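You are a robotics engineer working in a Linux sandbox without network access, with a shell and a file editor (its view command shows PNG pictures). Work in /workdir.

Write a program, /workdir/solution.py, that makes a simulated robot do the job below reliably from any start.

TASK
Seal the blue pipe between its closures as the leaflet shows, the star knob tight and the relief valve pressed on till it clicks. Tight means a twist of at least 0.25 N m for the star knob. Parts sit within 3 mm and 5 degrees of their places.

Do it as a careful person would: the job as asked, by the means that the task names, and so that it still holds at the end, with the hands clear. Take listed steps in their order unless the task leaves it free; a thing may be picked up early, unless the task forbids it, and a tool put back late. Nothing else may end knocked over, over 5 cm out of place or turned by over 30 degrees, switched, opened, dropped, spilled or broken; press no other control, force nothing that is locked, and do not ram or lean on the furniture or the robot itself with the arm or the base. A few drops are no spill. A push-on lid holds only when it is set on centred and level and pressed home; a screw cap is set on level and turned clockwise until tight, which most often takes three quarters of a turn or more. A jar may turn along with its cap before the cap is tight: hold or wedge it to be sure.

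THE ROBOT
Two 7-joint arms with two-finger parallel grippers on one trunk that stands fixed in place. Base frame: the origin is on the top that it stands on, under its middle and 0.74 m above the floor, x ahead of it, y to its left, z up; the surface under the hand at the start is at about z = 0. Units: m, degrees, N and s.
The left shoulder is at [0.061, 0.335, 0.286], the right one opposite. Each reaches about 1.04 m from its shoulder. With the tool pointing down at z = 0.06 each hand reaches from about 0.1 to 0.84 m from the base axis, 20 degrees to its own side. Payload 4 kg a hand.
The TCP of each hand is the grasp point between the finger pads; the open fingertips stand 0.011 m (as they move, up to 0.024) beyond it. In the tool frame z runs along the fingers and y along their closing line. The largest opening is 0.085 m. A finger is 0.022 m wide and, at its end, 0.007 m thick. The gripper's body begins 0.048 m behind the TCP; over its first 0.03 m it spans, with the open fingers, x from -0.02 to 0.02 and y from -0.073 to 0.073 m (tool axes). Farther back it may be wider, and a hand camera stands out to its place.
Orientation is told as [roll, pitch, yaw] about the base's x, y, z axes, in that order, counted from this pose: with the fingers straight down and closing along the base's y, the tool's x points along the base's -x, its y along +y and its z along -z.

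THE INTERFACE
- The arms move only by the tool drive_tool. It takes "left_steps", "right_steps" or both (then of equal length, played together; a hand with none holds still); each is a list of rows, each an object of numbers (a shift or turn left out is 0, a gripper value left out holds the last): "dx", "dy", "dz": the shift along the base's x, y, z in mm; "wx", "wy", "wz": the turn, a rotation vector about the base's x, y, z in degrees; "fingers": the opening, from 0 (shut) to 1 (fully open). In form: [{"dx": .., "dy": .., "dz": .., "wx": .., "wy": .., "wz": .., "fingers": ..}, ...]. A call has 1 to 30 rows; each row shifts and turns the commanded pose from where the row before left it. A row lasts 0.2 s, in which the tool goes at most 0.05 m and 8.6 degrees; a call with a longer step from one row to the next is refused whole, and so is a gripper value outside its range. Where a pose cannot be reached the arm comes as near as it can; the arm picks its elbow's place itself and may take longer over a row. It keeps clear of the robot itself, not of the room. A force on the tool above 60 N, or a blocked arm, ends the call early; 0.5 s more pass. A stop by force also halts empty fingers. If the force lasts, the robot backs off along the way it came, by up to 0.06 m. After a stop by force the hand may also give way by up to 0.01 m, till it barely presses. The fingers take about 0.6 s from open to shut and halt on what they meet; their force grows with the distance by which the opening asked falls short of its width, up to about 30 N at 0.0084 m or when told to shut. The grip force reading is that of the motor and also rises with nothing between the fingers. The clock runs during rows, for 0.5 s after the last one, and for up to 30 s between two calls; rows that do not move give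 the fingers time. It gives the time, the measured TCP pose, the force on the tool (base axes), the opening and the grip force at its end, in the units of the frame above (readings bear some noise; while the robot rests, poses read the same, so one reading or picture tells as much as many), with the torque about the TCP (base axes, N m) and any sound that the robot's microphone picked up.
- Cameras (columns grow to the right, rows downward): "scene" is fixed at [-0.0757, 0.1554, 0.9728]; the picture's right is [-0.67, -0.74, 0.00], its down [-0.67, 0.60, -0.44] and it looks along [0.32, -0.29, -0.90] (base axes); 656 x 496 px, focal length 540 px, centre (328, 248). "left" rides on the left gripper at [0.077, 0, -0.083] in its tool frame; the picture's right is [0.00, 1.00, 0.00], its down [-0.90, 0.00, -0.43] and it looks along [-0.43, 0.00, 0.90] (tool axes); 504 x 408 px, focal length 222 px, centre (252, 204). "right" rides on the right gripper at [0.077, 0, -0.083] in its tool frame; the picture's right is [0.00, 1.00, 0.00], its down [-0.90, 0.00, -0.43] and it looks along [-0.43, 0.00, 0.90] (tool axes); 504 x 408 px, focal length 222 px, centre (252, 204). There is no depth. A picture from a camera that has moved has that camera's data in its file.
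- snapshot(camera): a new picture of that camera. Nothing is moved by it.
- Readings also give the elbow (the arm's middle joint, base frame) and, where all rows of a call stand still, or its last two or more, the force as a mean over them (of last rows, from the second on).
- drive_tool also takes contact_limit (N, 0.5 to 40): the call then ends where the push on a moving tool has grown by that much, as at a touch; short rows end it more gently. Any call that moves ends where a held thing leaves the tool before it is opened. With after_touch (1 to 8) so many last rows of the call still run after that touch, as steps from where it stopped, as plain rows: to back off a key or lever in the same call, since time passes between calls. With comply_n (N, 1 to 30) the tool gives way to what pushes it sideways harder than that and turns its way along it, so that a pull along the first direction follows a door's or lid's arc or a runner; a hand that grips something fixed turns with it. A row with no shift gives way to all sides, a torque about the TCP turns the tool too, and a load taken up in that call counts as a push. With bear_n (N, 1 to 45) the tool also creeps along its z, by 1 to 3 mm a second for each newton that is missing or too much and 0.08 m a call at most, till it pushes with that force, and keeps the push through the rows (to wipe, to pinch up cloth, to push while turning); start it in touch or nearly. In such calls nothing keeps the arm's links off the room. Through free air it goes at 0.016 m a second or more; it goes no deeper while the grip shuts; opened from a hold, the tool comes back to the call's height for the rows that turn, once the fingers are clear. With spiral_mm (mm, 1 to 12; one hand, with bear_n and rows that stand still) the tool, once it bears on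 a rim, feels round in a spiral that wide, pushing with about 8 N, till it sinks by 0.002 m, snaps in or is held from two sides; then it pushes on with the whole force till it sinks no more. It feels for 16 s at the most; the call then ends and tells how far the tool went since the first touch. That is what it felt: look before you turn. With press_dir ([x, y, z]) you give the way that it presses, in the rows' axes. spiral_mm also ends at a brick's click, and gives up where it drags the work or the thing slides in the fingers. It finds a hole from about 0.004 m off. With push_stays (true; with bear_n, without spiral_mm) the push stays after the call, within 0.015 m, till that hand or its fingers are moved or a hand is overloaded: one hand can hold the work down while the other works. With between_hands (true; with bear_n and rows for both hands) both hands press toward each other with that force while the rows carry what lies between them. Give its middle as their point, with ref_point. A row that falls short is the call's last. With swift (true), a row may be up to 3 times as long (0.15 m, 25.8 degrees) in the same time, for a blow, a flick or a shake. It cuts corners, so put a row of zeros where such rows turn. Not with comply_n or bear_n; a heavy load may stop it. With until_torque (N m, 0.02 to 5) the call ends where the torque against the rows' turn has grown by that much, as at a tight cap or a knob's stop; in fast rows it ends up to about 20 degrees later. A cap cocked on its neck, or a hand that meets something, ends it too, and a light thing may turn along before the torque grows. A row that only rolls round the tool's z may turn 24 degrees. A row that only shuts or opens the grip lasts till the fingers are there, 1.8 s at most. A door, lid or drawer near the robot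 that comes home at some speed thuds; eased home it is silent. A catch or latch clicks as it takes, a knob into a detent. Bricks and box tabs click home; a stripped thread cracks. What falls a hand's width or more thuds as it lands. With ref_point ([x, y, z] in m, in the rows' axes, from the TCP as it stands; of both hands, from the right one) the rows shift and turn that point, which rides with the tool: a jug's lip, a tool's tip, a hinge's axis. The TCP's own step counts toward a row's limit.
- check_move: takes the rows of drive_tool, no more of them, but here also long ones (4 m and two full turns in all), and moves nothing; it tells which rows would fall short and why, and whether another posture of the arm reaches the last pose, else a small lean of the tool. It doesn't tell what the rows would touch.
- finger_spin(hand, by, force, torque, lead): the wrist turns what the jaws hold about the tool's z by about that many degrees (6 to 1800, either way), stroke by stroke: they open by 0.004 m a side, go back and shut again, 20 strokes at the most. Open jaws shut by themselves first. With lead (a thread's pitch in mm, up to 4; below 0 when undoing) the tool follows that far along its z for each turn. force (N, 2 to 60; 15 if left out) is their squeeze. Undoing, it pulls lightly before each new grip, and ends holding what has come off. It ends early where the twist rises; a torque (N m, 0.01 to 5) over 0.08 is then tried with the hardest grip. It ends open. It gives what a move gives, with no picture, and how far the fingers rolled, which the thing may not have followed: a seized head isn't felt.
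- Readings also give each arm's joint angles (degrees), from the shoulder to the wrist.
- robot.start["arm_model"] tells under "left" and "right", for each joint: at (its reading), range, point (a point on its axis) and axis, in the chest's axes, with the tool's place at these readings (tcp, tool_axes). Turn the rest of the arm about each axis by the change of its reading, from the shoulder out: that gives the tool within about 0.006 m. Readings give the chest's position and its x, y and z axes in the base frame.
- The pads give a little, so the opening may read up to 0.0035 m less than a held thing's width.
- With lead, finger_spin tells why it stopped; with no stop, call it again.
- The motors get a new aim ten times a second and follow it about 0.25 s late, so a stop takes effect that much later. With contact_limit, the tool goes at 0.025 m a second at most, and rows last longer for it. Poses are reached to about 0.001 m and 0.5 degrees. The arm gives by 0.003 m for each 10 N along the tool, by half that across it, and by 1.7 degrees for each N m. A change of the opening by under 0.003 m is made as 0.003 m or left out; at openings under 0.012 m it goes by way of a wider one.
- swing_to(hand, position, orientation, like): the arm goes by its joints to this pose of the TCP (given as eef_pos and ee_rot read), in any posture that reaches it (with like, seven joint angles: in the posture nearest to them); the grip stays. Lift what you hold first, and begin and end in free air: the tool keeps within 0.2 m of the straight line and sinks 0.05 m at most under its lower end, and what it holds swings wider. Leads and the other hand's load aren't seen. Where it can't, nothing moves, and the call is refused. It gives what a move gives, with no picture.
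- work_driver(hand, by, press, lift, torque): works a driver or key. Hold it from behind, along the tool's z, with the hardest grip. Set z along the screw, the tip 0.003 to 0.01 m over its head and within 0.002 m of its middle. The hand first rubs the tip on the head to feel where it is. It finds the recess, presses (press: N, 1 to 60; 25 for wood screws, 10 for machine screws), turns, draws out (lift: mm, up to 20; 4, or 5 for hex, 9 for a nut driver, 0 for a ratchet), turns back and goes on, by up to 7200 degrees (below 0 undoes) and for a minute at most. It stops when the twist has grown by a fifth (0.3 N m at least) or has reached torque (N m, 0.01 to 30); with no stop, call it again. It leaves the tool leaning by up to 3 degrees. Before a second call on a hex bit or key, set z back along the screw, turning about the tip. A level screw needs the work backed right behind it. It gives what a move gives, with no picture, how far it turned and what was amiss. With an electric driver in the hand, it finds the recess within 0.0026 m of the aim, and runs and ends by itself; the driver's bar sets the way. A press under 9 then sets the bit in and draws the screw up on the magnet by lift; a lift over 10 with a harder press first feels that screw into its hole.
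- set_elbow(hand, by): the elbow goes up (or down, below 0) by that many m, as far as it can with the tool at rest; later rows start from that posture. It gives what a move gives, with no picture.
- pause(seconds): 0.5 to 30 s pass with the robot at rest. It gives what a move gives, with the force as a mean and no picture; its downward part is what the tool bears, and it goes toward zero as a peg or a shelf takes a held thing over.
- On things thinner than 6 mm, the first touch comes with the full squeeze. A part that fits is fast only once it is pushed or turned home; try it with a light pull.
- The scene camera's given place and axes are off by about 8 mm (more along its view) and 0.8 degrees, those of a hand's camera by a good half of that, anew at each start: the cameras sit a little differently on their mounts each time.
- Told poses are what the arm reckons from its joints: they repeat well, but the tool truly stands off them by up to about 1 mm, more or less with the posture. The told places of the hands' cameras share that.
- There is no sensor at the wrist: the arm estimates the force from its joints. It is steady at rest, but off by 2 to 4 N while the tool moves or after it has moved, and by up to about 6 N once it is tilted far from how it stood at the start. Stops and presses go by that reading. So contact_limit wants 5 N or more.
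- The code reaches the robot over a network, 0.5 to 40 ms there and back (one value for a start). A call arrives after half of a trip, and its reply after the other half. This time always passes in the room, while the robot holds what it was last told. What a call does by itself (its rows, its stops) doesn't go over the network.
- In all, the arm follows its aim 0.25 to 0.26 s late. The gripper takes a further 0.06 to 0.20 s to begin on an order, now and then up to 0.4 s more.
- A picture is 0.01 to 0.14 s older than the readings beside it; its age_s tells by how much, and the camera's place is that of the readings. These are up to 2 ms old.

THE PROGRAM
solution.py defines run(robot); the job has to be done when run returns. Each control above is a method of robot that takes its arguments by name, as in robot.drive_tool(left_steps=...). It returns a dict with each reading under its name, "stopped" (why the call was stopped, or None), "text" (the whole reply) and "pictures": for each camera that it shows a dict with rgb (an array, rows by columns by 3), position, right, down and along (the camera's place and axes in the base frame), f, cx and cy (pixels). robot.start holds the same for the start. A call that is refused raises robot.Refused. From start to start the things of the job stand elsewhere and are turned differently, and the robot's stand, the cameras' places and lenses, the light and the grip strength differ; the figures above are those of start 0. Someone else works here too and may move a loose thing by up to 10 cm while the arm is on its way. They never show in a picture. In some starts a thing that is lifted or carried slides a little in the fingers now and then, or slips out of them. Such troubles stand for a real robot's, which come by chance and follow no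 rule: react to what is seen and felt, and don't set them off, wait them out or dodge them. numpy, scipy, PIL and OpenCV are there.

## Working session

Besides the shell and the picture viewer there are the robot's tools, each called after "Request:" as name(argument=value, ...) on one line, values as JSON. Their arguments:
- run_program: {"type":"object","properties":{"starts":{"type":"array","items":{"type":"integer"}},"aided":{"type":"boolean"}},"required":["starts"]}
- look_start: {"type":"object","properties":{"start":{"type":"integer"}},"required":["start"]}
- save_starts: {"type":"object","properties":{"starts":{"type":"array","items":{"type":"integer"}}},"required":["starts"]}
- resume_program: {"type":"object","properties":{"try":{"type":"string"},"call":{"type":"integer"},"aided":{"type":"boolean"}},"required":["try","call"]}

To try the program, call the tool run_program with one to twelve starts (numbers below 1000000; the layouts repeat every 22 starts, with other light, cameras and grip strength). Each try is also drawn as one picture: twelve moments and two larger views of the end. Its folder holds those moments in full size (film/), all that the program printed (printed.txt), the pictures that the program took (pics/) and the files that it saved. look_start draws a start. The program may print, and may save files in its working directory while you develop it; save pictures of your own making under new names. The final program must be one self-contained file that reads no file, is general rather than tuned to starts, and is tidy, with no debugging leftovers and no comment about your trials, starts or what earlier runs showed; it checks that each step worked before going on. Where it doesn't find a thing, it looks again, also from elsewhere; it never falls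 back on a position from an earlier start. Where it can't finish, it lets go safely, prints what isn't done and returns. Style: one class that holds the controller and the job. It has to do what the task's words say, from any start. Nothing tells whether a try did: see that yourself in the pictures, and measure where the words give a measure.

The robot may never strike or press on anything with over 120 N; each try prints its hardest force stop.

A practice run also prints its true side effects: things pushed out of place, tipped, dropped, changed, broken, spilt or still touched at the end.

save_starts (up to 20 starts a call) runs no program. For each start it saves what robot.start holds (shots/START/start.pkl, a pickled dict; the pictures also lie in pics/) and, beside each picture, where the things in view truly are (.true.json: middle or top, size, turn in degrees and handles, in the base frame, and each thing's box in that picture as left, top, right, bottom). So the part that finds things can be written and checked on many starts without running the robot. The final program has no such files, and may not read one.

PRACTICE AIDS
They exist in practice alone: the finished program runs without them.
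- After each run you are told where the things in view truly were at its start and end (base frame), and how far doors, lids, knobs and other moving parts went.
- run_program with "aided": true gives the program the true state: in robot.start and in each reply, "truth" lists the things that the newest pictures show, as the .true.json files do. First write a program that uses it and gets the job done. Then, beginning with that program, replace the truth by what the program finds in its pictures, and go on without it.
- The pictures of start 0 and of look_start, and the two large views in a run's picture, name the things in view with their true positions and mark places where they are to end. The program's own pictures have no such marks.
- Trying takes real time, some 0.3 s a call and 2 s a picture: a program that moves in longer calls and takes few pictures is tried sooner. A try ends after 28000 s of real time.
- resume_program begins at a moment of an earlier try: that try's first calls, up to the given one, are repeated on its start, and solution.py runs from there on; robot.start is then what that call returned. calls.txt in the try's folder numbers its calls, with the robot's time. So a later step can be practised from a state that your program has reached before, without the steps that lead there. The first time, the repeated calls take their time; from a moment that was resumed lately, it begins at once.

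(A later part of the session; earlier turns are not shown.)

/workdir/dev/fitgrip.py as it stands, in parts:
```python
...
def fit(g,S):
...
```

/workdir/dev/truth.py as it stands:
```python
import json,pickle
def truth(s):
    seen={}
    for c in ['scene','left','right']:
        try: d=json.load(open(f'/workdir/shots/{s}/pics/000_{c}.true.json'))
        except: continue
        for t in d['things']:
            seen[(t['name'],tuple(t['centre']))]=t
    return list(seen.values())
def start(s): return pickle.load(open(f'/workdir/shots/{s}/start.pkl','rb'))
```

Request:
run_program(starts=[0,2,4,5,7,8,9,10,11], aided=true)

```text
start 0: the program ran to its end; ended at 34 s after 15 calls; force stops 0; side effects: none; picture: runs/012_start0/film.png
truly, at the start (base frame, m): 
truly, at the end (base frame, m): 
0 []

start 2: the program ran to its end; ended at 82 s after 42 calls; force stops 5, the hardest at 77 N; side effects: pipe test leaflet is still touched; picture: runs/012_start2/film.png
truly, at the start (base frame, m): bottom closure middle [0.209, 0.013, 0.094], turned -110.0 degrees; pipe seal middle [0.029, 0.245, 0.008], turned 88.0 degrees; filler core middle [0.053, 0.139, 0.065], turned -82.0 degrees; test pipe middle [0.163, 0.208, 0.06], turned 48.0 degrees; pipe seal middle [0.079, -0.102, 0.008], turned -110.0 degrees; top closure middle [-0.008, -0.205, 0.01], turned -102.0 degrees; star knob middle [0.242, -0.171, 0.012], turned -91.0 degrees; relief valve middle [0.147, -0.269, 0.02], turned -102.0 degrees; leaflet middle [0.416, -0.059, 0.133], turned -97.0 degrees; reagent bottle middle [0.54, -0.39, 0.078], turned -105.0 degrees; retain box middle [0.54, -0.57, 0.038], turned -93.0 degrees
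truly, at the end (base frame, m): bottom closure middle [0.166, 0.004, 0.094], turned -81.0 degrees; pipe seal middle [0.029, 0.245, 0.008], turned 88.0 degrees; filler core middle [0.053, 0.139, 0.065], turned -82.0 degrees; test pipe middle [0.163, 0.208, 0.06], turned 48.0 degrees; pipe seal middle [0.079, -0.102, 0.008], turned -110.0 degrees; top closure middle [-0.008, -0.205, 0.01], turned -102.0 degrees; star knob middle [0.222, -0.177, 0.012], turned -97.0 degrees; relief valve middle [0.147, -0.269, 0.02], turned -102.0 degrees; leaflet middle [0.319, -0.124, 0.139], turned -81.0 degrees; core peg middle [0.053, 0.139, 0.016], turned -82.0 degrees; reagent bottle middle [0.54, -0.39, 0.078], turned -105.0 degrees
12 ['bottom closure', 'pipe seal', 'filler core', 'test pipe', 'pipe seal', 'top closure', 'star knob', 'relief valve', 'leaflet', 'reagent bottle', 'retain box', 'core peg']
fail Setback('stopped (left hand): the force on the tool passed its limit at 71 N (the readings are from after the stop); the commanded pose is now the measured one')
fail Setback('stopped (left hand): the force on the tool passed its limit at 70 N (the readings are from after the stop); the commanded pose is now the measured one')
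fail Setback('stopped (left hand): the force on the tool passed its limit at 74 N (the readings are from after the stop); the commanded pose is now the measured one')
fail Setback('stopped (left hand): the force on the tool passed its limit at 77 N (the readings are from after the stop); the commanded pose is now the measured one')
fail Setback('stopped (left hand): the force on the tool passed its limit at 69 N (the readings are from after the stop); the commanded pose is now the measured one')

start 4: the program ran to its end; ended at 121 s after 57 calls; force stops 0; side effects: none; picture: runs/012_start4/film.png
truly, at the start (base frame, m): bottom closure middle [0.145, -0.063, 0.094], turned -101.0 degrees; pipe seal middle [0.055, 0.118, 0.008], turned 10.0 degrees; filler core middle [0.265, 0.109, 0.065], turned -69.0 degrees; test pipe middle [0.163, 0.187, 0.06], turned -89.0 degrees; pipe seal middle [0.003, -0.163, 0.008], turned -103.0 degrees; top closure middle [0.165, -0.39, 0.01], turned -113.0 degrees; star knob middle [0.2, -0.26, 0.012], turned 99.0 degrees; relief valve middle [0.355, -0.338, 0.011], turned -138.0 degrees; leaflet middle [0.477, 0.038, 0.133], turned -76.0 degrees; core peg middle [0.265, 0.109, 0.016], turned -69.0 degrees; reagent bottle middle [0.59, -0.54, 0.078], turned -105.0 degrees; retain box middle [0.59, -0.72, 0.038], turned -93.0 degrees
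truly, at the end (base frame, m): bottom closure middle [0.145, -0.063, 0.094], turned -101.0 degrees; pipe seal middle [0.055, 0.118, 0.008], turned 10.0 degrees; filler core middle [0.265, 0.109, 0.065], turned -69.0 degrees; test pipe middle [0.163, 0.187, 0.06], turned -89.0 degrees; pipe seal middle [0.003, -0.163, 0.008], turned -103.0 degrees; top closure middle [0.165, -0.39, 0.01], turned -113.0 degrees; star knob middle [0.2, -0.26, 0.012], turned 99.0 degrees; relief valve middle [0.355, -0.338, 0.011], turned -138.0 degrees; core peg middle [0.265, 0.109, 0.016], turned -69.0 degrees; leaflet middle [0.477, 0.038, 0.133], turned -76.0 degrees
fail Setback('no free way for the right arm')
fail Setback('no free way for the right arm')
12 ['bottom closure', 'pipe seal', 'filler core', 'test pipe', 'pipe seal', 'top closure', 'star knob', 'relief valve', 'leaflet', 'core peg', 'reagent bottle', 'retain box']

start 5: the program ran to its end; ended at 81 s after 47 calls; force stops 0; side effects: none; picture: runs/012_start5/film.png
truly, at the start (base frame, m): bottom closure middle [0.172, 0.024, 0.094], turned -76.0 degrees; pipe seal middle [0.035, 0.15, 0.008], turned -109.0 degrees; filler core middle [0.221, 0.171, 0.065], turned -86.0 degrees; test pipe middle [0.158, 0.341, 0.06], turned -49.0 degrees; pipe seal middle [0.058, -0.095, 0.008], turned -60.0 degrees; top closure middle [0.011, -0.196, 0.01], turned 5.0 degrees; star knob middle [0.3, -0.117, 0.012], turned -115.0 degrees; relief valve middle [0.136, -0.115, 0.011], turned 151.0 degrees; leaflet middle [0.43, 0.18, 0.133], turned -102.0 degrees; reagent bottle middle [0.54, -0.39, 0.078], turned -105.0 degrees; core peg middle [0.221, 0.171, 0.016], turned -86.0 degrees
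truly, at the end (base frame, m): bottom closure middle [0.172, 0.024, 0.094], turned -76.0 degrees; pipe seal middle [0.035, 0.15, 0.008], turned -109.0 degrees; filler core middle [0.221, 0.171, 0.065], turned -86.0 degrees; test pipe middle [0.158, 0.341, 0.06], turned -49.0 degrees; pipe seal middle [0.058, -0.095, 0.008], turned -60.0 degrees; top closure middle [0.011, -0.196, 0.01], turned 5.0 degrees; star knob middle [0.3, -0.117, 0.012], turned -115.0 degrees; relief valve middle [0.136, -0.115, 0.011], turned 151.0 degrees; core peg middle [0.221, 0.171, 0.016], turned -86.0 degrees; leaflet middle [0.43, 0.18, 0.133], turned -102.0 degrees
fail Refused('it found no way there; nothing moved')
11 ['bottom closure', 'pipe seal', 'filler core', 'test pipe', 'pipe seal', 'top closure', 'star knob', 'relief valve', 'leaflet', 'reagent bottle', 'core peg']

start 7: the program ran to its end; ended at 130 s after 63 calls; force stops 0; side effects: none; picture: runs/012_start7/film.png
truly, at the start (base frame, m): bottom closure middle [0.157, -0.199, 0.094], turned -91.0 degrees; pipe seal middle [0.042, -0.111, 0.008], turned -60.0 degrees; filler core middle [0.191, 0.059, 0.065], turned -129.0 degrees; test pipe middle [0.174, -0.045, 0.06], turned 45.0 degrees; pipe seal middle [0.008, -0.227, 0.008], turned -100.0 degrees; top closure middle [0.059, -0.438, 0.01], turned -87.0 degrees; star knob middle [0.269, -0.273, 0.012], turned -147.0 degrees; relief valve middle [0.198, -0.394, 0.011], turned -70.0 degrees; reagent bottle middle [0.54, -0.59, 0.078], turned -105.0 degrees; leaflet middle [0.464, -0.266, 0.133], turned -102.0 degrees; retain box middle [0.54, -0.77, 0.038], turned -93.0 degrees
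truly, at the end (base frame, m): bottom closure middle [0.157, -0.199, 0.094], turned -91.0 degrees; pipe seal middle [0.042, -0.111, 0.008], turned -60.0 degrees; filler core middle [0.191, 0.059, 0.065], turned -129.0 degrees; test pipe middle [0.174, -0.045, 0.06], turned 45.0 degrees; pipe seal middle [0.008, -0.227, 0.008], turned -100.0 degrees; star knob middle [0.269, -0.273, 0.012], turned -147.0 degrees; relief valve middle [0.198, -0.394, 0.011], turned -70.0 degrees; core peg middle [0.191, 0.059, 0.016], turned -129.0 degrees; leaflet middle [0.464, -0.266, 0.133], turned -102.0 degrees; retain box middle [0.54, -0.77, 0.038], turned -93.0 degrees; reagent bottle middle [0.54, -0.59, 0.078], turned -105.0 degrees
fail ValueError('attempt to get argmin of an empty sequence')
12 ['bottom closure', 'pipe seal', 'filler core', 'test pipe', 'pipe seal', 'top closure', 'star knob', 'relief valve', 'reagent bottle', 'leaflet', 'retain box', 'core peg']

start 8: the program ran to its end; ended at 87 s after 47 calls; force stops 0; side effects: none; picture: runs/012_start8/film.png
truly, at the start (base frame, m): bottom closure middle [0.265, -0.132, 0.094], turned -154.0 degrees; pipe seal middle [0.223, 0.007, 0.008], turned 155.0 degrees; test pipe middle [0.089, 0.216, 0.06], turned -115.0 degrees; pipe seal middle [0.039, -0.196, 0.008], turned -97.0 degrees; top closure middle [0.182, -0.377, 0.01], turned -54.0 degrees; star knob middle [0.263, -0.258, 0.012], turned -111.0 degrees; relief valve middle [0.179, -0.262, 0.02], turned -86.0 degrees; leaflet middle [0.482, -0.092, 0.133], turned -87.0 degrees; reagent bottle middle [0.59, -0.54, 0.078], turned -105.0 degrees; retain box middle [0.59, -0.72, 0.038], turned -93.0 degrees
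truly, at the end (base frame, m): bottom closure middle [0.265, -0.132, 0.094], turned -154.0 degrees; pipe seal middle [0.223, 0.007, 0.008], turned 155.0 degrees; filler core middle [0.14, 0.079, 0.065], turned -103.0 degrees; test pipe middle [0.089, 0.216, 0.06], turned -115.0 degrees; pipe seal middle [0.039, -0.196, 0.008], turned -97.0 degrees; top closure middle [0.182, -0.377, 0.01], turned -54.0 degrees; star knob middle [0.263, -0.258, 0.012], turned -111.0 degrees; relief valve middle [0.179, -0.262, 0.02], turned -86.0 degrees; leaflet middle [0.482, -0.092, 0.133], turned -87.0 degrees; core peg middle [0.14, 0.079, 0.016], turned -103.0 degrees
fail Setback('no free way for the right arm')
fail ValueError('attempt to get argmin of an empty sequence')
11 ['bottom closure', 'pipe seal', 'test pipe', 'pipe seal', 'top closure', 'star knob', 'relief valve', 'leaflet', 'reagent bottle', 'retain box', 'filler core']

start 9: the program ran to its end; ended at 94 s after 47 calls; force stops 0; side effects: none; picture: runs/012_start9/film.png
truly, at the start (base frame, m): bottom closure middle [0.201, -0.037, 0.094], turned -73.0 degrees; pipe seal middle [0.146, 0.215, 0.008], turned -68.0 degrees; filler core middle [0.275, 0.179, 0.065], turned -82.0 degrees; test pipe middle [0.168, 0.318, 0.06], turned -110.0 degrees; pipe seal middle [0.085, -0.16, 0.008], turned -77.0 degrees; top closure middle [0.165, -0.265, 0.01], turned -115.0 degrees; star knob middle [0.183, -0.167, 0.012], turned -65.0 degrees; relief valve middle [0.328, -0.145, 0.011], turned 148.0 degrees; leaflet middle [0.491, 0.04, 0.133], turned -96.0 degrees; reagent bottle middle [0.59, -0.44, 0.078], turned -105.0 degrees; core peg middle [0.275, 0.179, 0.016], turned -82.0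 degrees
truly, at the end (base frame, m): bottom closure middle [0.201, -0.037, 0.094], turned -73.0 degrees; pipe seal middle [0.146, 0.215, 0.008], turned -68.0 degrees; filler core middle [0.275, 0.179, 0.065], turned -82.0 degrees; test pipe middle [0.168, 0.318, 0.06], turned -110.0 degrees; pipe seal middle [0.085, -0.16, 0.008], turned -77.0 degrees; top closure middle [0.165, -0.265, 0.01], turned -115.0 degrees; star knob middle [0.183, -0.167, 0.012], turned -65.0 degrees; relief valve middle [0.328, -0.145, 0.011], turned 148.0 degrees; core peg middle [0.275, 0.179, 0.016], turned -82.0 degrees; leaflet middle [0.491, 0.04, 0.133], turned -96.0 degrees; reagent bottle middle [0.59, -0.44, 0.078], turned -105.0 degrees
11 ['bottom closure', 'pipe seal', 'filler core', 'test pipe', 'pipe seal', 'top closure', 'star knob', 'relief valve', 'leaflet', 'reagent bottle', 'core peg']

start 10: the program ran to its end; ended at 86 s after 44 calls; force stops 0; side effects: none; picture: runs/012_start10/film.png
truly, at the start (base frame, m): bottom closure middle [0.274, -0.294, 0.094], turned 7.0 degrees; pipe seal middle [0.122, -0.256, 0.008], turned -41.0 degrees; filler core middle [0.281, -0.09, 0.065], turned -51.0 degrees; test pipe middle [0.045, -0.168, 0.06], turned 35.0 degrees; pipe seal middle [0.295, -0.475, 0.008], turned -62.0 degrees; top closure middle [0.399, -0.545, 0.01], turned -73.0 degrees; star knob middle [0.475, -0.302, 0.012], turned -58.0 degrees; relief valve middle [0.382, -0.394, 0.02], turned -33.0 degrees; leaflet middle [0.587, -0.17, 0.133], turned -39.0 degrees; core peg middle [0.281, -0.09, 0.016], turned -51.0 degrees
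truly, at the end (base frame, m): bottom closure middle [0.274, -0.294, 0.094], turned 7.0 degrees; pipe seal middle [0.122, -0.256, 0.008], turned -41.0 degrees; filler core middle [0.281, -0.09, 0.065], turned -51.0 degrees; test pipe middle [0.045, -0.168, 0.06], turned 35.0 degrees; pipe seal middle [0.295, -0.475, 0.008], turned -62.0 degrees; top closure middle [0.399, -0.545, 0.01], turned -73.0 degrees; star knob middle [0.475, -0.302, 0.012], turned -58.0 degrees; relief valve middle [0.382, -0.394, 0.02], turned -33.0 degrees; core peg middle [0.281, -0.09, 0.016], turned -51.0 degrees; leaflet middle [0.587, -0.17, 0.133], turned -39.0 degrees
10 ['bottom closure', 'pipe seal', 'filler core', 'test pipe', 'pipe seal', 'top closure', 'star knob', 'relief valve', 'leaflet', 'core peg']
no view [ 0.122 -0.256  0.008]
fail ValueError('attempt to get argmin of an empty sequence')
fail ValueError('attempt to get argmin of an empty sequence')

start 11: the program ran to its end; ended at 103 s after 44 calls; force stops 0; side effects: none; picture: runs/012_start11/film.png
truly, at the start (base frame, m): bottom closure middle [0.19, -0.122, 0.094], turned -115.0 degrees; pipe seal middle [0.047, -0.105, 0.008], turned -98.0 degrees; filler core middle [0.092, 0.066, 0.065], turned -95.0 degrees; test pipe middle [-0.01, 0.1, 0.06], turned -163.0 degrees; pipe seal middle [0.149, -0.288, 0.008], turned -120.0 degrees; star knob middle [0.174, -0.368, 0.012], turned -85.0 degrees; relief valve middle [0.178, -0.455, 0.011], turned 29.0 degrees; leaflet middle [0.401, -0.188, 0.133], turned -95.0 degrees; reagent bottle middle [0.54, -0.59, 0.078], turned -105.0 degrees; retain box middle [0.54, -0.77, 0.038], turned -93.0 degrees
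truly, at the end (base frame, m): bottom closure middle [0.19, -0.122, 0.094], turned -115.0 degrees; pipe seal middle [0.047, -0.105, 0.008], turned -98.0 degrees; filler core middle [0.092, 0.066, 0.065], turned -95.0 degrees; test pipe middle [-0.01, 0.1, 0.06], turned -163.0 degrees; pipe seal middle [0.149, -0.288, 0.008], turned -120.0 degrees; top closure middle [0.06, -0.442, 0.01], turned -120.0 degrees; star knob middle [0.174, -0.368, 0.012], turned -85.0 degrees; relief valve middle [0.178, -0.455, 0.011], turned 29.0 degrees; leaflet middle [0.401, -0.188, 0.133], turned -95.0 degrees; core peg middle [0.092, 0.066, 0.016], turned -95.0 degrees
fail Setback('no free way for the right arm')
fail Setback('no free way for the right arm')
11 ['bottom closure', 'pipe seal', 'filler core', 'test pipe', 'pipe seal', 'star knob', 'relief valve', 'leaflet', 'reagent bottle', 'retain box', 'top closure']
```

Request:
run_program(starts=[12,13,14,15,17,18,19,20,21,28], aided=true)

```text
start 12: the program ran to its end; ended at 76 s after 40 calls; force stops 0; side effects: none; picture: runs/013_start12/film.png
truly, at the start (base frame, m): bottom closure middle [0.189, 0.069, 0.094], turned 90.0 degrees; pipe seal middle [0.014, 0.101, 0.008], turned -106.0 degrees; filler core middle [0.233, 0.279, 0.065], turned -76.0 degrees; test pipe middle [-0.037, 0.206, 0.06], turned -48.0 degrees; pipe seal middle [0.185, -0.053, 0.008], turned -97.0 degrees; top closure middle [0.042, -0.233, 0.01], turned -78.0 degrees; star knob middle [0.175, -0.165, 0.012], turned 61.0 degrees; relief valve middle [0.318, -0.186, 0.02], turned -118.0 degrees; leaflet middle [0.428, 0.105, 0.133], turned -79.0 degrees; core peg middle [0.233, 0.279, 0.016], turned -76.0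 degrees; reagent bottle middle [0.54, -0.39, 0.078], turned -105.0 degrees
truly, at the end (base frame, m): bottom closure middle [0.189, 0.069, 0.094], turned 90.0 degrees; pipe seal middle [0.014, 0.101, 0.008], turned -106.0 degrees; filler core middle [0.233, 0.279, 0.065], turned -76.0 degrees; test pipe middle [-0.037, 0.206, 0.06], turned -48.0 degrees; pipe seal middle [0.185, -0.053, 0.008], turned -97.0 degrees; top closure middle [0.042, -0.233, 0.01], turned -78.0 degrees; star knob middle [0.175, -0.165, 0.012], turned 61.0 degrees; relief valve middle [0.318, -0.186, 0.02], turned -118.0 degrees; leaflet middle [0.428, 0.105, 0.133], turned -79.0 degrees; core peg middle [0.233, 0.279, 0.016], turned -76.0 degrees
fail ValueError('attempt to get argmin of an empty sequence')
fail ValueError('attempt to get argmin of an empty sequence')
11 ['bottom closure', 'pipe seal', 'filler core', 'test pipe', 'pipe seal', 'top closure', 'star knob', 'relief valve', 'leaflet', 'core peg', 'reagent bottle']

start 13: the program ran to its end; ended at 64 s after 39 calls; force stops 0; side effects: none; picture: runs/013_start13/film.png
truly, at the start (base frame, m): bottom closure middle [0.222, 0.289, 0.094], turned -115.0 degrees; pipe seal middle [0.197, 0.451, 0.008], turned -101.0 degrees; filler core middle [0.253, 0.541, 0.065], turned -103.0 degrees; test pipe middle [0.059, 0.543, 0.06], turned -96.0 degrees; pipe seal middle [0.143, 0.155, 0.008], turned -104.0 degrees; top closure middle [0.101, 0.026, 0.01], turned -78.0 degrees; star knob middle [0.229, 0.161, 0.012], turned -97.0 degrees; relief valve middle [0.353, 0.087, 0.011], turned -16.0 degrees; leaflet middle [0.477, 0.379, 0.133], turned -72.0 degrees; reagent bottle middle [0.59,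 -0.14, 0.078], turned -105.0 degrees; core peg middle [0.253, 0.541, 0.016], turned -103.0 degrees
truly, at the end (base frame, m): bottom closure middle [0.222, 0.289, 0.094], turned -115.0 degrees; pipe seal middle [0.197, 0.451, 0.008], turned -101.0 degrees; filler core middle [0.253, 0.541, 0.065], turned -103.0 degrees; test pipe middle [0.059, 0.543, 0.06], turned -96.0 degrees; pipe seal middle [0.143, 0.155, 0.008], turned -104.0 degrees; top closure middle [0.101, 0.026, 0.01], turned -78.0 degrees; star knob middle [0.229, 0.161, 0.012], turned -97.0 degrees; relief valve middle [0.353, 0.087, 0.011], turned -16.0 degrees; leaflet middle [0.477, 0.379, 0.133], turned -72.0 degrees; core peg middle [0.253, 0.541, 0.016], turned -103.0 degrees
fail ValueError('attempt to get argmin of an empty sequence')
fail Setback('no free way for the left arm')
fail ValueError('attempt to get argmin of an empty sequence')
11 ['bottom closure', 'pipe seal', 'filler core', 'test pipe', 'pipe seal', 'top closure', 'star knob', 'relief valve', 'leaflet', 'reagent bottle', 'core peg']

start 14: the program ran to its end; ended at 30 s after 17 calls; force stops 0; side effects: none; picture: runs/013_start14/film.png
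truly, at the start (base frame, m): 
truly, at the end (base frame, m): 
0 []

start 15: the program ran to its end; ended at 10 s after 7 calls; force stops 0; side effects: none; picture: runs/013_start15/film.png
truly, at the start (base frame, m): 
truly, at the end (base frame, m): 
fail ValueError('attempt to get argmin of an empty sequence')
fail ValueError('attempt to get argmin of an empty sequence')
0 []

start 17: the program ran to its end; ended at 99 s after 47 calls; force stops 0; side effects: none; picture: runs/013_start17/film.png
truly, at the start (base frame, m): bottom closure middle [0.181, 0.196, 0.094], turned 144.0 degrees; pipe seal middle [-0.037, 0.335, 0.008], turned -122.0 degrees; filler core middle [0.192, 0.355, 0.065], turned -72.0 degrees; test pipe middle [0.122, 0.438, 0.06], turned -61.0 degrees; pipe seal middle [0.149, -0.047, 0.008], turned -91.0 degrees; top closure middle [-0.013, -0.114, 0.01], turned -83.0 degrees; star knob middle [0.09, 0.056, 0.012], turned -80.0 degrees; relief valve middle [0.255, -0.121, 0.011], turned 146.0 degrees; leaflet middle [0.461, 0.255, 0.133], turned -99.0 degrees
truly, at the end (base frame, m): bottom closure middle [0.181, 0.196, 0.094], turned 144.0 degrees; pipe seal middle [-0.037, 0.335, 0.008], turned -122.0 degrees; filler core middle [0.192, 0.355, 0.065], turned -72.0 degrees; test pipe middle [0.122, 0.438, 0.06], turned -61.0 degrees; pipe seal middle [0.149, -0.047, 0.008], turned -91.0 degrees; top closure middle [-0.013, -0.114, 0.01], turned -83.0 degrees; star knob middle [0.09, 0.056, 0.012], turned -80.0 degrees; relief valve middle [0.255, -0.121, 0.011], turned 146.0 degrees; core peg middle [0.192, 0.355, 0.016], turned -72.0 degrees; leaflet middle [0.461, 0.255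, 0.133], turned -99.0 degrees
fail ValueError('attempt to get argmin of an empty sequence')
fail ValueError('attempt to get argmin of an empty sequence')
9 ['bottom closure', 'pipe seal', 'filler core', 'test pipe', 'pipe seal', 'top closure', 'star knob', 'relief valve', 'leaflet']

start 18: the program ran to its end; ended at 120 s after 50 calls; force stops 0; side effects: none; picture: runs/013_start18/film.png
truly, at the start (base frame, m): bottom closure middle [0.352, -0.375, 0.094], turned -26.0 degrees; pipe seal middle [0.198, -0.431, 0.008], turned 130.0 degrees; filler core middle [0.176, -0.254, 0.065], turned -19.0 degrees; test pipe middle [0.161, -0.108, 0.06], turned -67.0 degrees; pipe seal middle [0.401, -0.543, 0.008], turned -35.0 degrees; top closure middle [0.338, -0.583, 0.01], turned 124.0 degrees; star knob middle [0.487, -0.485, 0.012], turned -166.0 degrees; relief valve middle [0.548, -0.587, 0.02], turned -37.0 degrees; leaflet middle [0.559, -0.1, 0.133], turned -31.0 degrees; core peg middle [0.176, -0.254, 0.016], turned -19.0 degrees
truly, at the end (base frame, m): bottom closure middle [0.352, -0.375, 0.094], turned -26.0 degrees; pipe seal middle [0.198, -0.431, 0.008], turned 130.0 degrees; filler core middle [0.176, -0.254, 0.065], turned -19.0 degrees; test pipe middle [0.161, -0.108, 0.06], turned -67.0 degrees; pipe seal middle [0.401, -0.543, 0.008], turned -35.0 degrees; top closure middle [0.338, -0.583, 0.01], turned 124.0 degrees; star knob middle [0.487, -0.485, 0.012], turned -166.0 degrees; relief valve middle [0.548, -0.587, 0.02], turned -37.0 degrees; leaflet middle [0.559, -0.1, 0.133], turned -31.0 degrees; core peg middle [0.176, -0.254, 0.016], turned -19.0 degrees
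fail ValueError('attempt to get argmin of an empty sequence')
10 ['bottom closure', 'pipe seal', 'filler core', 'test pipe', 'pipe seal', 'top closure', 'star knob', 'relief valve', 'leaflet', 'core peg']
fail ValueError('attempt to get argmin of an empty sequence')
fail ValueError('attempt to get argmin of an empty sequence')

start 19: the program ran to its end; ended at 15 s after 9 calls; force stops 0; side effects: none; picture: runs/013_start19/film.png
truly, at the start (base frame, m): 
truly, at the end (base frame, m): 
fail ValueError('attempt to get argmin of an empty sequence')
fail ValueError('attempt to get argmin of an empty sequence')
0 []

start 20: the program ran to its end; ended at 84 s after 42 calls; force stops 6, the hardest at 75 N; side effects: pipe test leaflet is still touched; picture: runs/013_start20/film.png
truly, at the start (base frame, m): bottom closure middle [0.149, -0.198, 0.094], turned 19.0 degrees; pipe seal middle [0.208, -0.058, 0.008], turned -16.0 degrees; filler core middle [0.284, 0.053, 0.065], turned -91.0 degrees; test pipe middle [0.134, 0.154, 0.06], turned -61.0 degrees; pipe seal middle [0.02, -0.208, 0.008], turned -100.0 degrees; top closure middle [0.08, -0.438, 0.01], turned -120.0 degrees; star knob middle [0.148, -0.328, 0.012], turned -89.0 degrees; relief valve middle [0.247, -0.474, 0.011], turned -46.0 degrees; reagent bottle middle [0.54, -0.59, 0.078], turned -105.0 degrees; leaflet middle [0.456, -0.067, 0.133], turned -98.0 degrees; retain box middle [0.54, -0.77, 0.038], turned -93.0 degrees; core peg middle [0.284, 0.053, 0.016], turned -91.0 degrees
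truly, at the end (base frame, m): bottom closure middle [0.103, -0.204, 0.094], turned 11.0 degrees; pipe seal middle [0.112, -0.094, 0.008], turned -59.0 degrees; filler core middle [0.071, -0.032, 0.065], turned -126.0 degrees; pipe seal middle [0.003, -0.213, 0.008], turned -101.0 degrees; top closure middle [0.08, -0.438, 0.01], turned -120.0 degrees; star knob middle [0.148, -0.328, 0.012], turned -89.0 degrees; relief valve middle [0.247, -0.474, 0.011], turned -46.0 degrees; leaflet middle [0.169, -0.054, 0.154], turned -39.0 degrees; core peg middle [0.072, -0.032, 0.016], turned -122.0 degrees
fail ValueError('attempt to get argmin of an empty sequence')
fail ValueError('attempt to get argmin of an empty sequence')
12 ['bottom closure', 'pipe seal', 'filler core', 'test pipe', 'pipe seal', 'top closure', 'star knob', 'relief valve', 'reagent bottle', 'leaflet', 'retain box', 'core peg']
fail Setback('stopped (left hand): the force on the tool passed its limit at 70 N (the readings are from after the stop); the commanded pose is now the measured one')
fail Setback('stopped (left hand): the force on the tool passed its limit at 62 N (the readings are from after the stop); the commanded pose is now the measured one')
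fail Setback('stopped (left hand): the force on the tool passed its limit at 75 N (the readings are from after the stop); the commanded pose is now the measured one')
fail Setback('stopped (left hand): the force on the tool passed its limit at 71 N (the readings are from after the stop); the commanded pose is now the measured one')
fail Setback('stopped (left hand): the force on the tool passed its limit at 71 N (the readings are from after the stop); the commanded pose is now the measured one')
fail Setback('stopped (left hand): the force on the tool passed its limit at 60 N (the readings are from after the stop); the commanded pose is now the measured one')

start 21: the program ran to its end; ended at 28 s after 14 calls; force stops 0; side effects: none; picture: runs/013_start21/film.png
truly, at the start (base frame, m): 
truly, at the end (base frame, m): 
fail Refused('it found no way there; nothing moved')
0 []

start 28: the program ran to its end; ended at 86 s after 48 calls; force stops 0; side effects: none; picture: runs/013_start28/film.png
truly, at the start (base frame, m): bottom closure middle [0.193, 0.079, 0.094], turned -68.0 degrees; pipe seal middle [0.04, 0.133, 0.008], turned 25.0 degrees; filler core middle [0.246, 0.294, 0.065], turned -119.0 degrees; test pipe middle [0.233, 0.401, 0.06], turned 28.0 degrees; pipe seal middle [0.145, -0.093, 0.008], turned -112.0 degrees; top closure middle [0.13, -0.168, 0.01], turned -104.0 degrees; star knob middle [0.242, -0.108, 0.012], turned -99.0 degrees; relief valve middle [0.335, -0.104, 0.011], turned 68.0 degrees; leaflet middle [0.471, 0.124, 0.133], turned -89.0 degrees; core peg middle [0.246, 0.294, 0.016], turned -119.0 degrees
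truly, at the end (base frame, m): bottom closure middle [0.193, 0.079, 0.094], turned -68.0 degrees; pipe seal middle [0.04, 0.133, 0.008], turned 25.0 degrees; filler core middle [0.246, 0.294, 0.065], turned -119.0 degrees; test pipe middle [0.233, 0.401, 0.06], turned 28.0 degrees; pipe seal middle [0.145, -0.093, 0.008], turned -112.0 degrees; top closure middle [0.13, -0.168, 0.01], turned -104.0 degrees; star knob middle [0.242, -0.108, 0.012], turned -99.0 degrees; relief valve middle [0.335, -0.104, 0.011], turned 68.0 degrees; leaflet middle [0.471, 0.124, 0.133], turned -89.0 degrees; core peg middle [0.246, 0.294, 0.016], turned -119.0 degrees; reagent bottle middle [0.59, -0.34, 0.078], turned -105.0 degrees; retain box middle [0.59, -0.52, 0.038], turned -93.0 degrees
fail Setback('no free way for the left arm')
10 ['bottom closure', 'pipe seal', 'filler core', 'test pipe', 'pipe seal', 'top closure', 'star knob', 'relief valve', 'leaflet', 'core peg']
```

View /workdir/runs/012_start2/film.png

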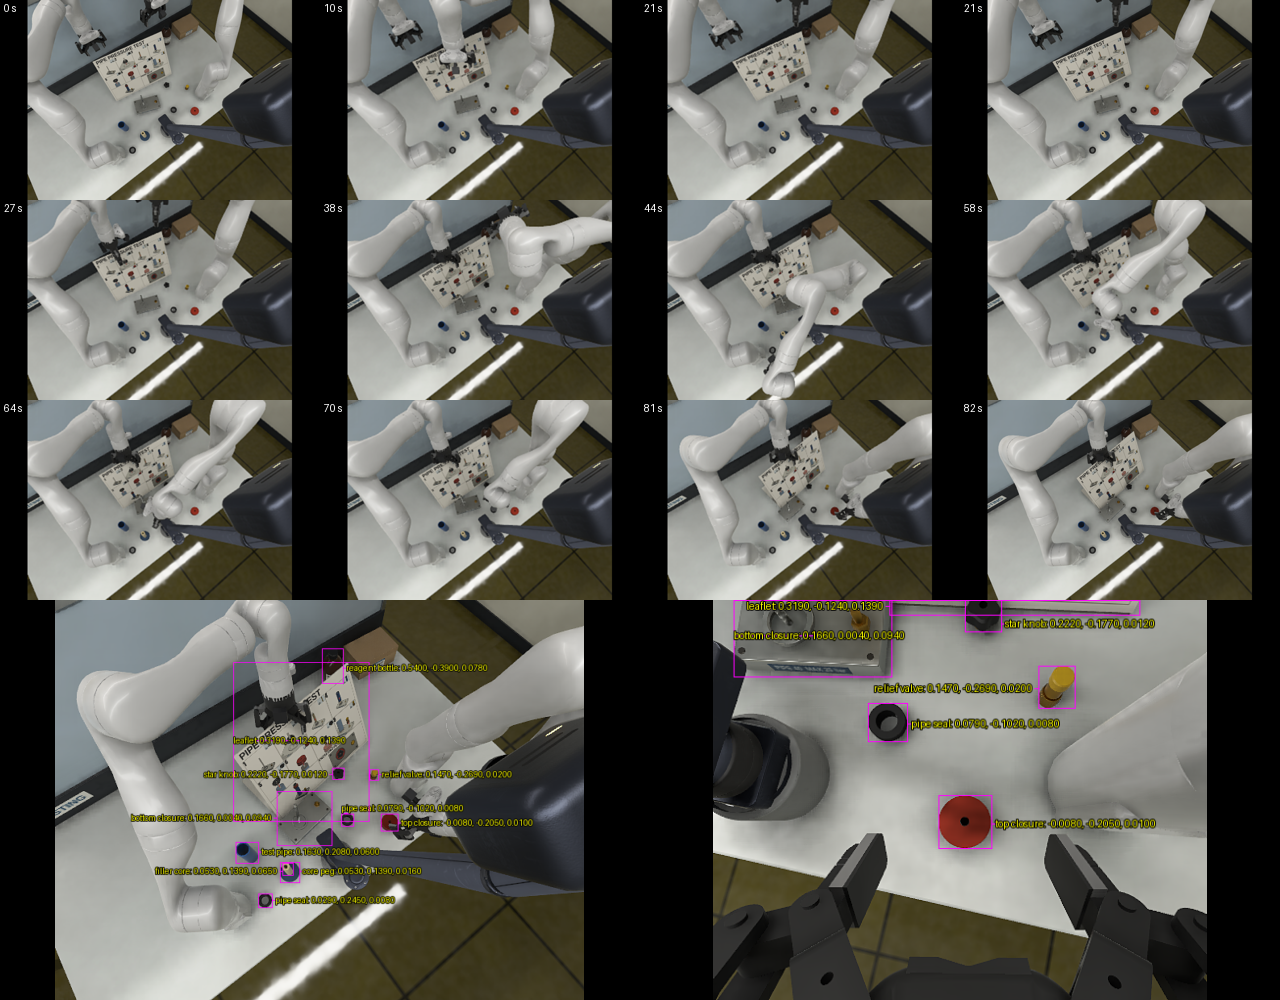

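```bash
cd /workdir && cat runs/012_start2/calls.txt | tr '\n' ';'; python3 - <<'E'
import pickle
for r in('012_start2','013_start20'):
  L=pickle.load(open(f'runs/{r}/log.pkl','rb'))
  for e in L['log']:
    s=e['state']; print(e['cam'],e['target'],s['time_s'],s['left_eef_pos'],s['left_ee_rot'],s['left_joint angles'],s['right_eef_pos'])
E
```

```text
1 1.0 s drive_tool;2 1.7 s drive_tool;3 4.6 s swing_to;4 4.7 s snapshot;5 9.7 s swing_to;6 14.8 s swing_to;7 14.8 s snapshot;8 16.9 s swing_to;9 16.9 s snapshot;10 20.9 s swing_to;11 20.9 s snapshot;12 21.0 s snapshot;13 24.2 s swing_to;14 27.3 s swing_to;15 30.4 s swing_to;16 32.4 s swing_to;17 38.0 s swing_to;18 40.2 s swing_to;19 42.4 s swing_to;20 44.5 s swing_to;21 44.5 s snapshot;22 46.0 s swing_to;23 47.0 s swing_to;24 47.0 s snapshot;25 49.1 s swing_to;26 52.0 s swing_to;27 52.8 s swing_to;28 52.8 s snapshot;29 57.9 s swing_to;30 59.8 s swing_to;31 64.3 s swing_to;32 68.8 s swing_to;33 70.0 s swing_to;34 70.1 s snapshot;35 71.7 s swing_to;36 73.0 s swing_to;37 75.3 s swing_to;38 75.3 s snapshot;39 77.6 s swing_to;40 79.5 s swing_to;41 81.0 s swing_to;42 82.2 s swing_to;scene None 0.0 [0.5357, 0.0907, 0.2858] [0.0, 0.0, 0.0] [10.1, 35.4, -32.1, 66.2, 18.1, 83.1, 140.6] [0.4828, -0.2493, 0.3239]
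left None 0.0 [0.5357, 0.0907, 0.2858] [0.0, 0.0, 0.0] [10.1, 35.4, -32.1, 66.2, 18.1, 83.1, 140.6] [0.4828, -0.2493, 0.3239]
right None 0.0 [0.5357, 0.0907, 0.2858] [0.0, 0.0, 0.0] [10.1, 35.4, -32.1, 66.2, 18.1, 83.1, 140.6] [0.4828, -0.2493, 0.3239]
right [0.2  0.22 0.  ] 4.6 [0.5357, 0.0911, 0.3397] [0.0, 0.0, 0.0] [11.3, 34.5, -32.4, 57.4, 17.7, 92.3, 141.9] [0.1375, 0.0186, 0.3862]
right [ 0.2  -0.22  0.  ] 14.8 [0.5357, 0.0911, 0.3398] [0.0, 0.0, 0.0] [11.3, 34.5, -32.4, 57.4, 17.7, 92.3, 141.9] [0.3624, -0.0853, 0.3855]
right [0.15 0.   0.  ] 16.9 [0.5357, 0.0911, 0.3397] [0.0, 0.0, 0.0] [11.3, 34.5, -32.4, 57.4, 17.7, 92.3, 141.9] [0.1538, 0.1033, 0.4272]
right [ 0.3 -0.4  0. ] 20.9 [0.5357, 0.091, 0.3398] [0.0, 0.0, 0.0] [11.3, 34.5, -32.4, 57.4, 17.7, 92.3, 141.9] [0.4371, -0.24, 0.386]
scene None 20.9 [0.5357, 0.091, 0.3398] [0.0, 0.0, 0.0] [11.3, 34.5, -32.4, 57.4, 17.7, 92.3, 141.9] [0.4371, -0.24, 0.386]
right [0.029 0.245 0.008] 44.5 [0.3809, -0.0054, 0.2353] [5.3, -9.2, 141.1] [20.2, 36.4, -39.2, 78.2, 14.6, 80.1, -20.1] [-0.0422, 0.2428, 0.1057]
right [0.053 0.139 0.065] 47.0 [0.3808, -0.0054, 0.2354] [5.3, -9.2, 141.1] [20.2, 36.4, -39.3, 78.3, 14.6, 80.1, -20.0] [-0.0172, 0.1429, 0.1635]
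right [0.163 0.208 0.06 ] 52.8 [0.3808, -0.0054, 0.2353] [5.3, -9.2, 141.1] [20.1, 36.4, -39.3, 78.3, 14.6, 80.1, -20.0] [0.1031, 0.1702, 0.1583]
right [ 0.079 -0.102  0.008] 70.0 [0.3808, -0.0054, 0.2353] [5.3, -9.2, 141.1] [20.1, 36.4, -39.3, 78.3, 14.6, 80.1, -20.0] [0.0863, -0.1123, 0.128]
right [-0.008 -0.205  0.01 ] 75.3 [0.3808, -0.0054, 0.2353] [5.4, -9.1, 141.1] [20.1, 36.3, -39.3, 78.3, 14.6, 80.0, -19.9] [-0.0268, -0.2091, 0.1294]
scene None 0.0 [0.5419, -0.0371, 0.3198] [0.0, 0.0, -0.1] [32.5, 45.3, -15.0, 37.3, 10.7, 98.3, 138.4] [0.4826, -0.5771, 0.2591]
left None 0.0 [0.5419, -0.0371, 0.3198] [0.0, 0.0, -0.1] [32.5, 45.3, -15.0, 37.3, 10.7, 98.3, 138.4] [0.4826, -0.5771, 0.2591]
right None 0.0 [0.5419, -0.0371, 0.3198] [0.0, 0.0, -0.1] [32.5, 45.3, -15.0, 37.3, 10.7, 98.3, 138.4] [0.4826, -0.5771, 0.2591]
right [0.2  0.22 0.  ] 8.5 [0.5417, -0.0368, 0.34] [0.0, 0.0, -0.1] [33.2, 46.0, -14.9, 32.0, 10.9, 102.7, 138.9] [0.2096, 0.0099, 0.3855]
right [ 0.3 -0.4  0. ] 11.8 [0.5417, -0.0369, 0.3401] [0.0, 0.0, -0.1] [33.2, 46.0, -14.9, 32.0, 10.9, 102.8, 138.9] [0.3068, -0.3923, 0.4395]
scene None 11.8 [0.5417, -0.0369, 0.3401] [0.0, 0.0, -0.1] [33.2, 46.0, -14.9, 32.0, 10.9, 102.8, 138.9] [0.3068, -0.3923, 0.4395]
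right [ 0.08  -0.438  0.01 ] 51.1 [0.251, -0.0626, 0.256] [5.3, -5.8, 40.1] [43.2, 29.6, -37.7, 83.8, 20.4, 80.5, 56.4] [0.0928, -0.4517, 0.1294]
right [ 0.148 -0.328  0.012] 60.6 [0.2509, -0.0627, 0.2559] [5.3, -5.8, 40.1] [43.2, 29.6, -37.7, 83.8, 20.4, 80.5, 56.4] [0.2152, -0.3509, 0.1101]
right [ 0.247 -0.474  0.011] 65.9 [0.2509, -0.0627, 0.2559] [5.3, -5.8, 40.2] [43.2, 29.7, -37.7, 83.8, 20.4, 80.5, 56.4] [0.2139, -0.5023, 0.1241]
left [ 0.149 -0.198  0.04 ] 84.5 [0.2219, -0.1824, 0.2279] [-0.6, 1.3, -168.8] [54.5, 39.5, -35.6, 71.7, 23.6, 76.4, -100.9] [0.2464, -0.4358, 0.4377]
```

```bash
cd /workdir/dev && cat > data.py <<'E'
import pickle,glob,cv2,numpy as np,os
RUNS=sorted(glob.glob('/workdir/runs/01[123]_start*'),key=lambda r:int(r.split('start')[1]))
def load(run):
    L=pickle.load(open(run+'/log.pkl','rb')); fs=sorted(glob.glob(run+'/pics/*.png'))
    fs=[run+'/pics/000_%s.png'%c for c in('scene','left','right')]+[f for f in fs if '/000_' not in f]
    assert len(fs)==len(L['log']),(run,len(fs),len(L['log']))
    for e,f in zip(L['log'],fs):
        assert f.endswith(e['cam']+'.png'); e['file']=f
        e['pic']={k:(v if v is None or v.ndim else v.item()) for k,v in e['pic'].items()}; e['pic']['rgb']=cv2.imread(f)[...,::-1].copy()
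    L['n']=int(run.split('start')[1])
    if L['n'] in(2,20):
        L['log']=[e for e in L['log'] if e['state']['time_s']<22]
    L['start']['pictures']={e['cam']:e['pic'] for e in L['log'][:3]}
    return L
E
cat > c1.py <<'E'
from data import *
import fitgrip as fg
from scipy.spatial.transform import Rotation as Rot
import matplotlib; matplotlib.use('Agg')
E
python3 -c "import matplotlib" ; cat > c1.py <<'E'
from data import *
import fitgrip as fg
from scipy.spatial.transform import Rotation as Rot
S=np.load('S.npy')+[0,0,.0015]
ims=[]
for run in RUNS:
    L=load(run); out=[]
    for e in L['log']:
        if e['cam']=='scene': continue
        d,_,_,ok,r=fg.fit(e['pic']['rgb'].astype(np.float32).mean(2),S)
        out.append((e['cam'],ok.sum(),np.median(np.abs(r)),d))
    for h in('left','right'):
        o=[x for x in out if x[0]==h]; good=[x[3] for x in o if x[1]>120 and x[2]<.2]
        print(L['n'],h,len(good),len(o),np.round(np.median(good,0)*1000,1) if good else None,np.round(np.std(good,0)*1000,2) if good else None,[(int(x[1]),round(x[2],2)) for x in o if not(x[1]>120 and x[2]<.2)])
E
python3 c1.py 2>&1 | sed 's/np.float64//g' | cut -c1-230
```

```text
0 left 4 4 [  4.5  -1.2  -8.4   5.9  -1.5  12.3 -42.4] [ 0.12  0.07  0.07  1.48  0.6   0.46 32.79] []
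0 right 1 2 [-2.1 -1.7 -1.9  5.2  3.5  1.  12.8] [0. 0. 0. 0. 0. 0. 0.] [(104, (0.12))]
1 left 2 7 [-4.3  0.5  7.   2.3 -2.5 -1.4 -4.9] [ 0.01  0.01  0.01  0.22  0.01  0.2  14.93] [(109, (0.06)), (113, (0.07)), (107, (0.06)), (111, (0.06)), (114, (0.06))]
1 right 6 7 [ -5.2  -2.6   5.4   4.1   0.1   0.1 152.2] [ 0.03  0.02  0.02  0.43  0.27  0.09 18.22] [(98, (0.09))]
2 left 1 1 [-3.8  2.3  0.5 -0.8  1.8  2.4 12. ] [0. 0. 0. 0. 0. 0. 0.] []
2 right 4 5 [ -5.2  -1.5   0.8  -2.4  12.8   1.8 -30.6] [ 0.04  0.06  0.03  0.32  0.46  0.5  27.52] [(113, (0.11))]
3 left 1 1 [ 2.2  2.6  0.7  6.5  1.3 -4.3 10.7] [0. 0. 0. 0. 0. 0. 0.] []
3 right 13 13 [   2.8    2.9   -9.5    5.1    6.3   -0.7 -177.4] [ 0.08  0.07  0.07  0.95  0.57  0.3  36.98] []
4 left 5 6 [-4.2 -5.   2.2 -5.2  4.2 -1.1 55. ] [ 0.01  0.03  0.02  0.31  0.24  0.23 20.03] [(119, (0.07))]
4 right 7 8 [ 1.3  0.1 -0.6  3.1 -0.1 -2.9 17.9] [ 0.08  0.02  0.03  0.75  0.32  0.28 24.68] [(120, (0.09))]
5 left 2 2 [ -3.7  -0.6  -0.5  -6.4  -1.4  -7.9 -14.6] [ 0.02  0.01  0.    0.28  0.08  0.28 21.61] []
5 right 10 13 [   4.3    6.7   -2.5   10.     0.2    0.3 -121.1] [  0.4    0.09   0.18   3.42   0.79   0.32 266.21] [(101, (0.09)), (112, (0.09)), (103, (0.13))]
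7 left 9 10 [  0.7  -8.4  -0.5   3.3   6.6   2.1 -34.3] [ 0.06  0.03  0.06  1.08  0.45  0.29 41.28] [(98, (0.11))]
7 right 5 5 [  1.2  -0.8  -1.4  -0.6   9.1  -3.9 -16.8] [ 0.23  0.03  0.19  3.42  0.52  0.3  53.08] []
8 left 11 13 [ -5.5   1.5   5.2  -1.   -3.6   6.5 -37.7] [ 0.07  0.03  0.05  0.96  0.32  0.3  48.84] [(113, (0.06)), (112, (0.07))]
8 right 1 1 [ -2.    1.9   0.6   0.5  -0.2 -10.5  14.1] [0. 0. 0. 0. 0. 0. 0.] []
9 left 11 14 [  3.6   1.5   1.8  -0.8   5.8  12.9 117.7] [ 0.06  0.03  0.05  0.81  0.26  0.13 14.73] [(103, (0.07)), (107, (0.12)), (93, (0.09))]
9 right 1 2 [   4.     1.3   -3.3    4.    -7.    -1.2 -162.2] [0. 0. 0. 0. 0. 0. 0.] [(88, (0.08))]
10 left 3 4 [  -1.     3.8    1.3   -5.3    0.4   -0.2 -179.2] [ 0.06  0.06  0.04  0.77  0.56  0.27 14.83] [(98, (0.1))]
10 right 8 9 [-3.2  0.5  1.2 -9.2  1.6  0.5 40.2] [ 0.06  0.04  0.04  0.72  0.35  0.26 24.59] [(91, (0.08))]
11 left 8 9 [ -0.5   3.7  -0.2   4.5   6.5   2.5 -88.2] [ 0.06  0.04  0.05  0.9   0.42  0.21 43.37] [(114, (0.09))]
11 right 5 5 [-6.6  0.6  0.5 -3.3 -1.3 -1.  -9.6] [0.03 0.02 0.04 0.67 0.2  0.24 8.17] []
12 left 11 13 [ 0.2 -0.7  1.1 -1.6  0.8  3.3 71.5] [ 0.03  0.03  0.04  0.53  0.2   0.15 21.35] [(91, (0.06)), (106, (0.05))]
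12 right 0 1 None None [(59, (0.06))]
13 left 4 4 [ -7.7  -0.9   4.1  -4.7  -3.8  -0.2 145. ] [ 0.02  0.06  0.02  0.35  0.37  0.23 19.35] []
13 right 8 9 [ 5.5  4.9 -6.1 -5.2  2.9 -4.2 99.3] [ 0.07  0.03  0.06  1.06  0.21  0.3  37.04] [(117, (0.07))]
14 left 1 1 [  -0.6    4.5    2.1   -2.1    4.7   -3.6 -158.8] [0. 0. 0. 0. 0. 0. 0.] []
14 right 4 5 [  1.5  -4.2  -7.1   1.4   0.    2.7 -24.7] [ 0.13  0.04  0.1   1.85  0.51  0.21 19.02] [(114, (0.12))]
15 left 1 1 [ -0.1   4.   -5.7   1.1  -3.2  -5.6 -18.6] [0. 0. 0. 0. 0. 0. 0.] []
15 right 3 3 [   5.5    1.1    0.9    4.1   10.9   -5.  -202.7] [ 0.03  0.06  0.02  0.22  0.54  0.39 40.49] []
16 left 7 9 [   1.9   -1.7   -2.6   -1.8   -0.4   -1.3 -414.5] [ 0.19  0.07  0.08  1.84  0.91  0.51 39.41] [(92, (0.1)), (104, (0.1))]
16 right 6 7 [   3.     0.6   -8.2    6.2   -5.8   -5.1 -142. ] [  0.09   0.23   0.23   3.08   2.1    1.77 136.99] [(112, (0.1))]
17 left 1 3 [-5.3 -0.5  6.3 -1.4  1.2 -7.1 75.7] [0. 0. 0. 0. 0. 0. 0.] [(102, (0.06)), (117, (0.06))]
17 right 10 11 [ 7.2 -5.4 -8.3  4.1 -6.5 -0.2 22. ] [ 0.09  0.11  0.07  0.99  0.74  0.62 28.6 ] [(117, (0.1))]
18 left 3 3 [   4.1    1.6   -5.8    9.3   -0.6   -1.3 -136.5] [ 0.06  0.02  0.01  0.34  0.16  0.16 52.59] []
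18 right 8 10 [ 4.8 -0.5  1.   2.7  0.8 -2.2 -5.6] [ 0.06  0.03  0.04  0.81  0.28  0.27 27.06] [(113, (0.09)), (112, (0.07))]
19 left 1 1 [ 4.6 -4.9 -0.6 -0.7  5.9  5.1  3. ] [0. 0. 0. 0. 0. 0. 0.] []
19 right 2 3 [ -4.7  -1.8   1.4   1.    3.8  -2.2 155.8] [ 0.02  0.01  0.01  0.25  0.27  0.08 10.51] [(117, (0.1))]
20 left 0 1 None None [(71, (0.05))]
20 right 3 3 [-2.  -3.1  0.1 -2.6  3.6 -0.6 79.8] [ 0.05  0.01  0.02  0.5   0.31  0.18 16.46] []
21 left 2 2 [-3.5 -2.1  1.9 -1.2  0.7  7.8 -5.5] [0.09 0.03 0.06 1.4  0.03 0.16 5.26] []
21 right 3 3 [ 0.3 -0.3 -0.5  3.7 -2.9 -1.9 60.6] [  0.28   0.07   0.     1.35   0.64   0.21 193.19] []
28 left 2 3 [   0.6   -0.2    4.3   12.7   -8.3    3.6 -147.6] [ 0.04  0.    0.04  0.53  0.13  0.07 13.66] [(89, (0.08))]
28 right 12 12 [  6.   -2.1  -3.9  -7.5  -4.4  -2.2 134. ] [ 0.09  0.04  0.06  1.11  0.33  0.37 28.74] []Traceback (most recent call last):
  File "<string>", line 1, in <module>
    import matplotlib
ModuleNotFoundError: No module named 'matplotlib'
```

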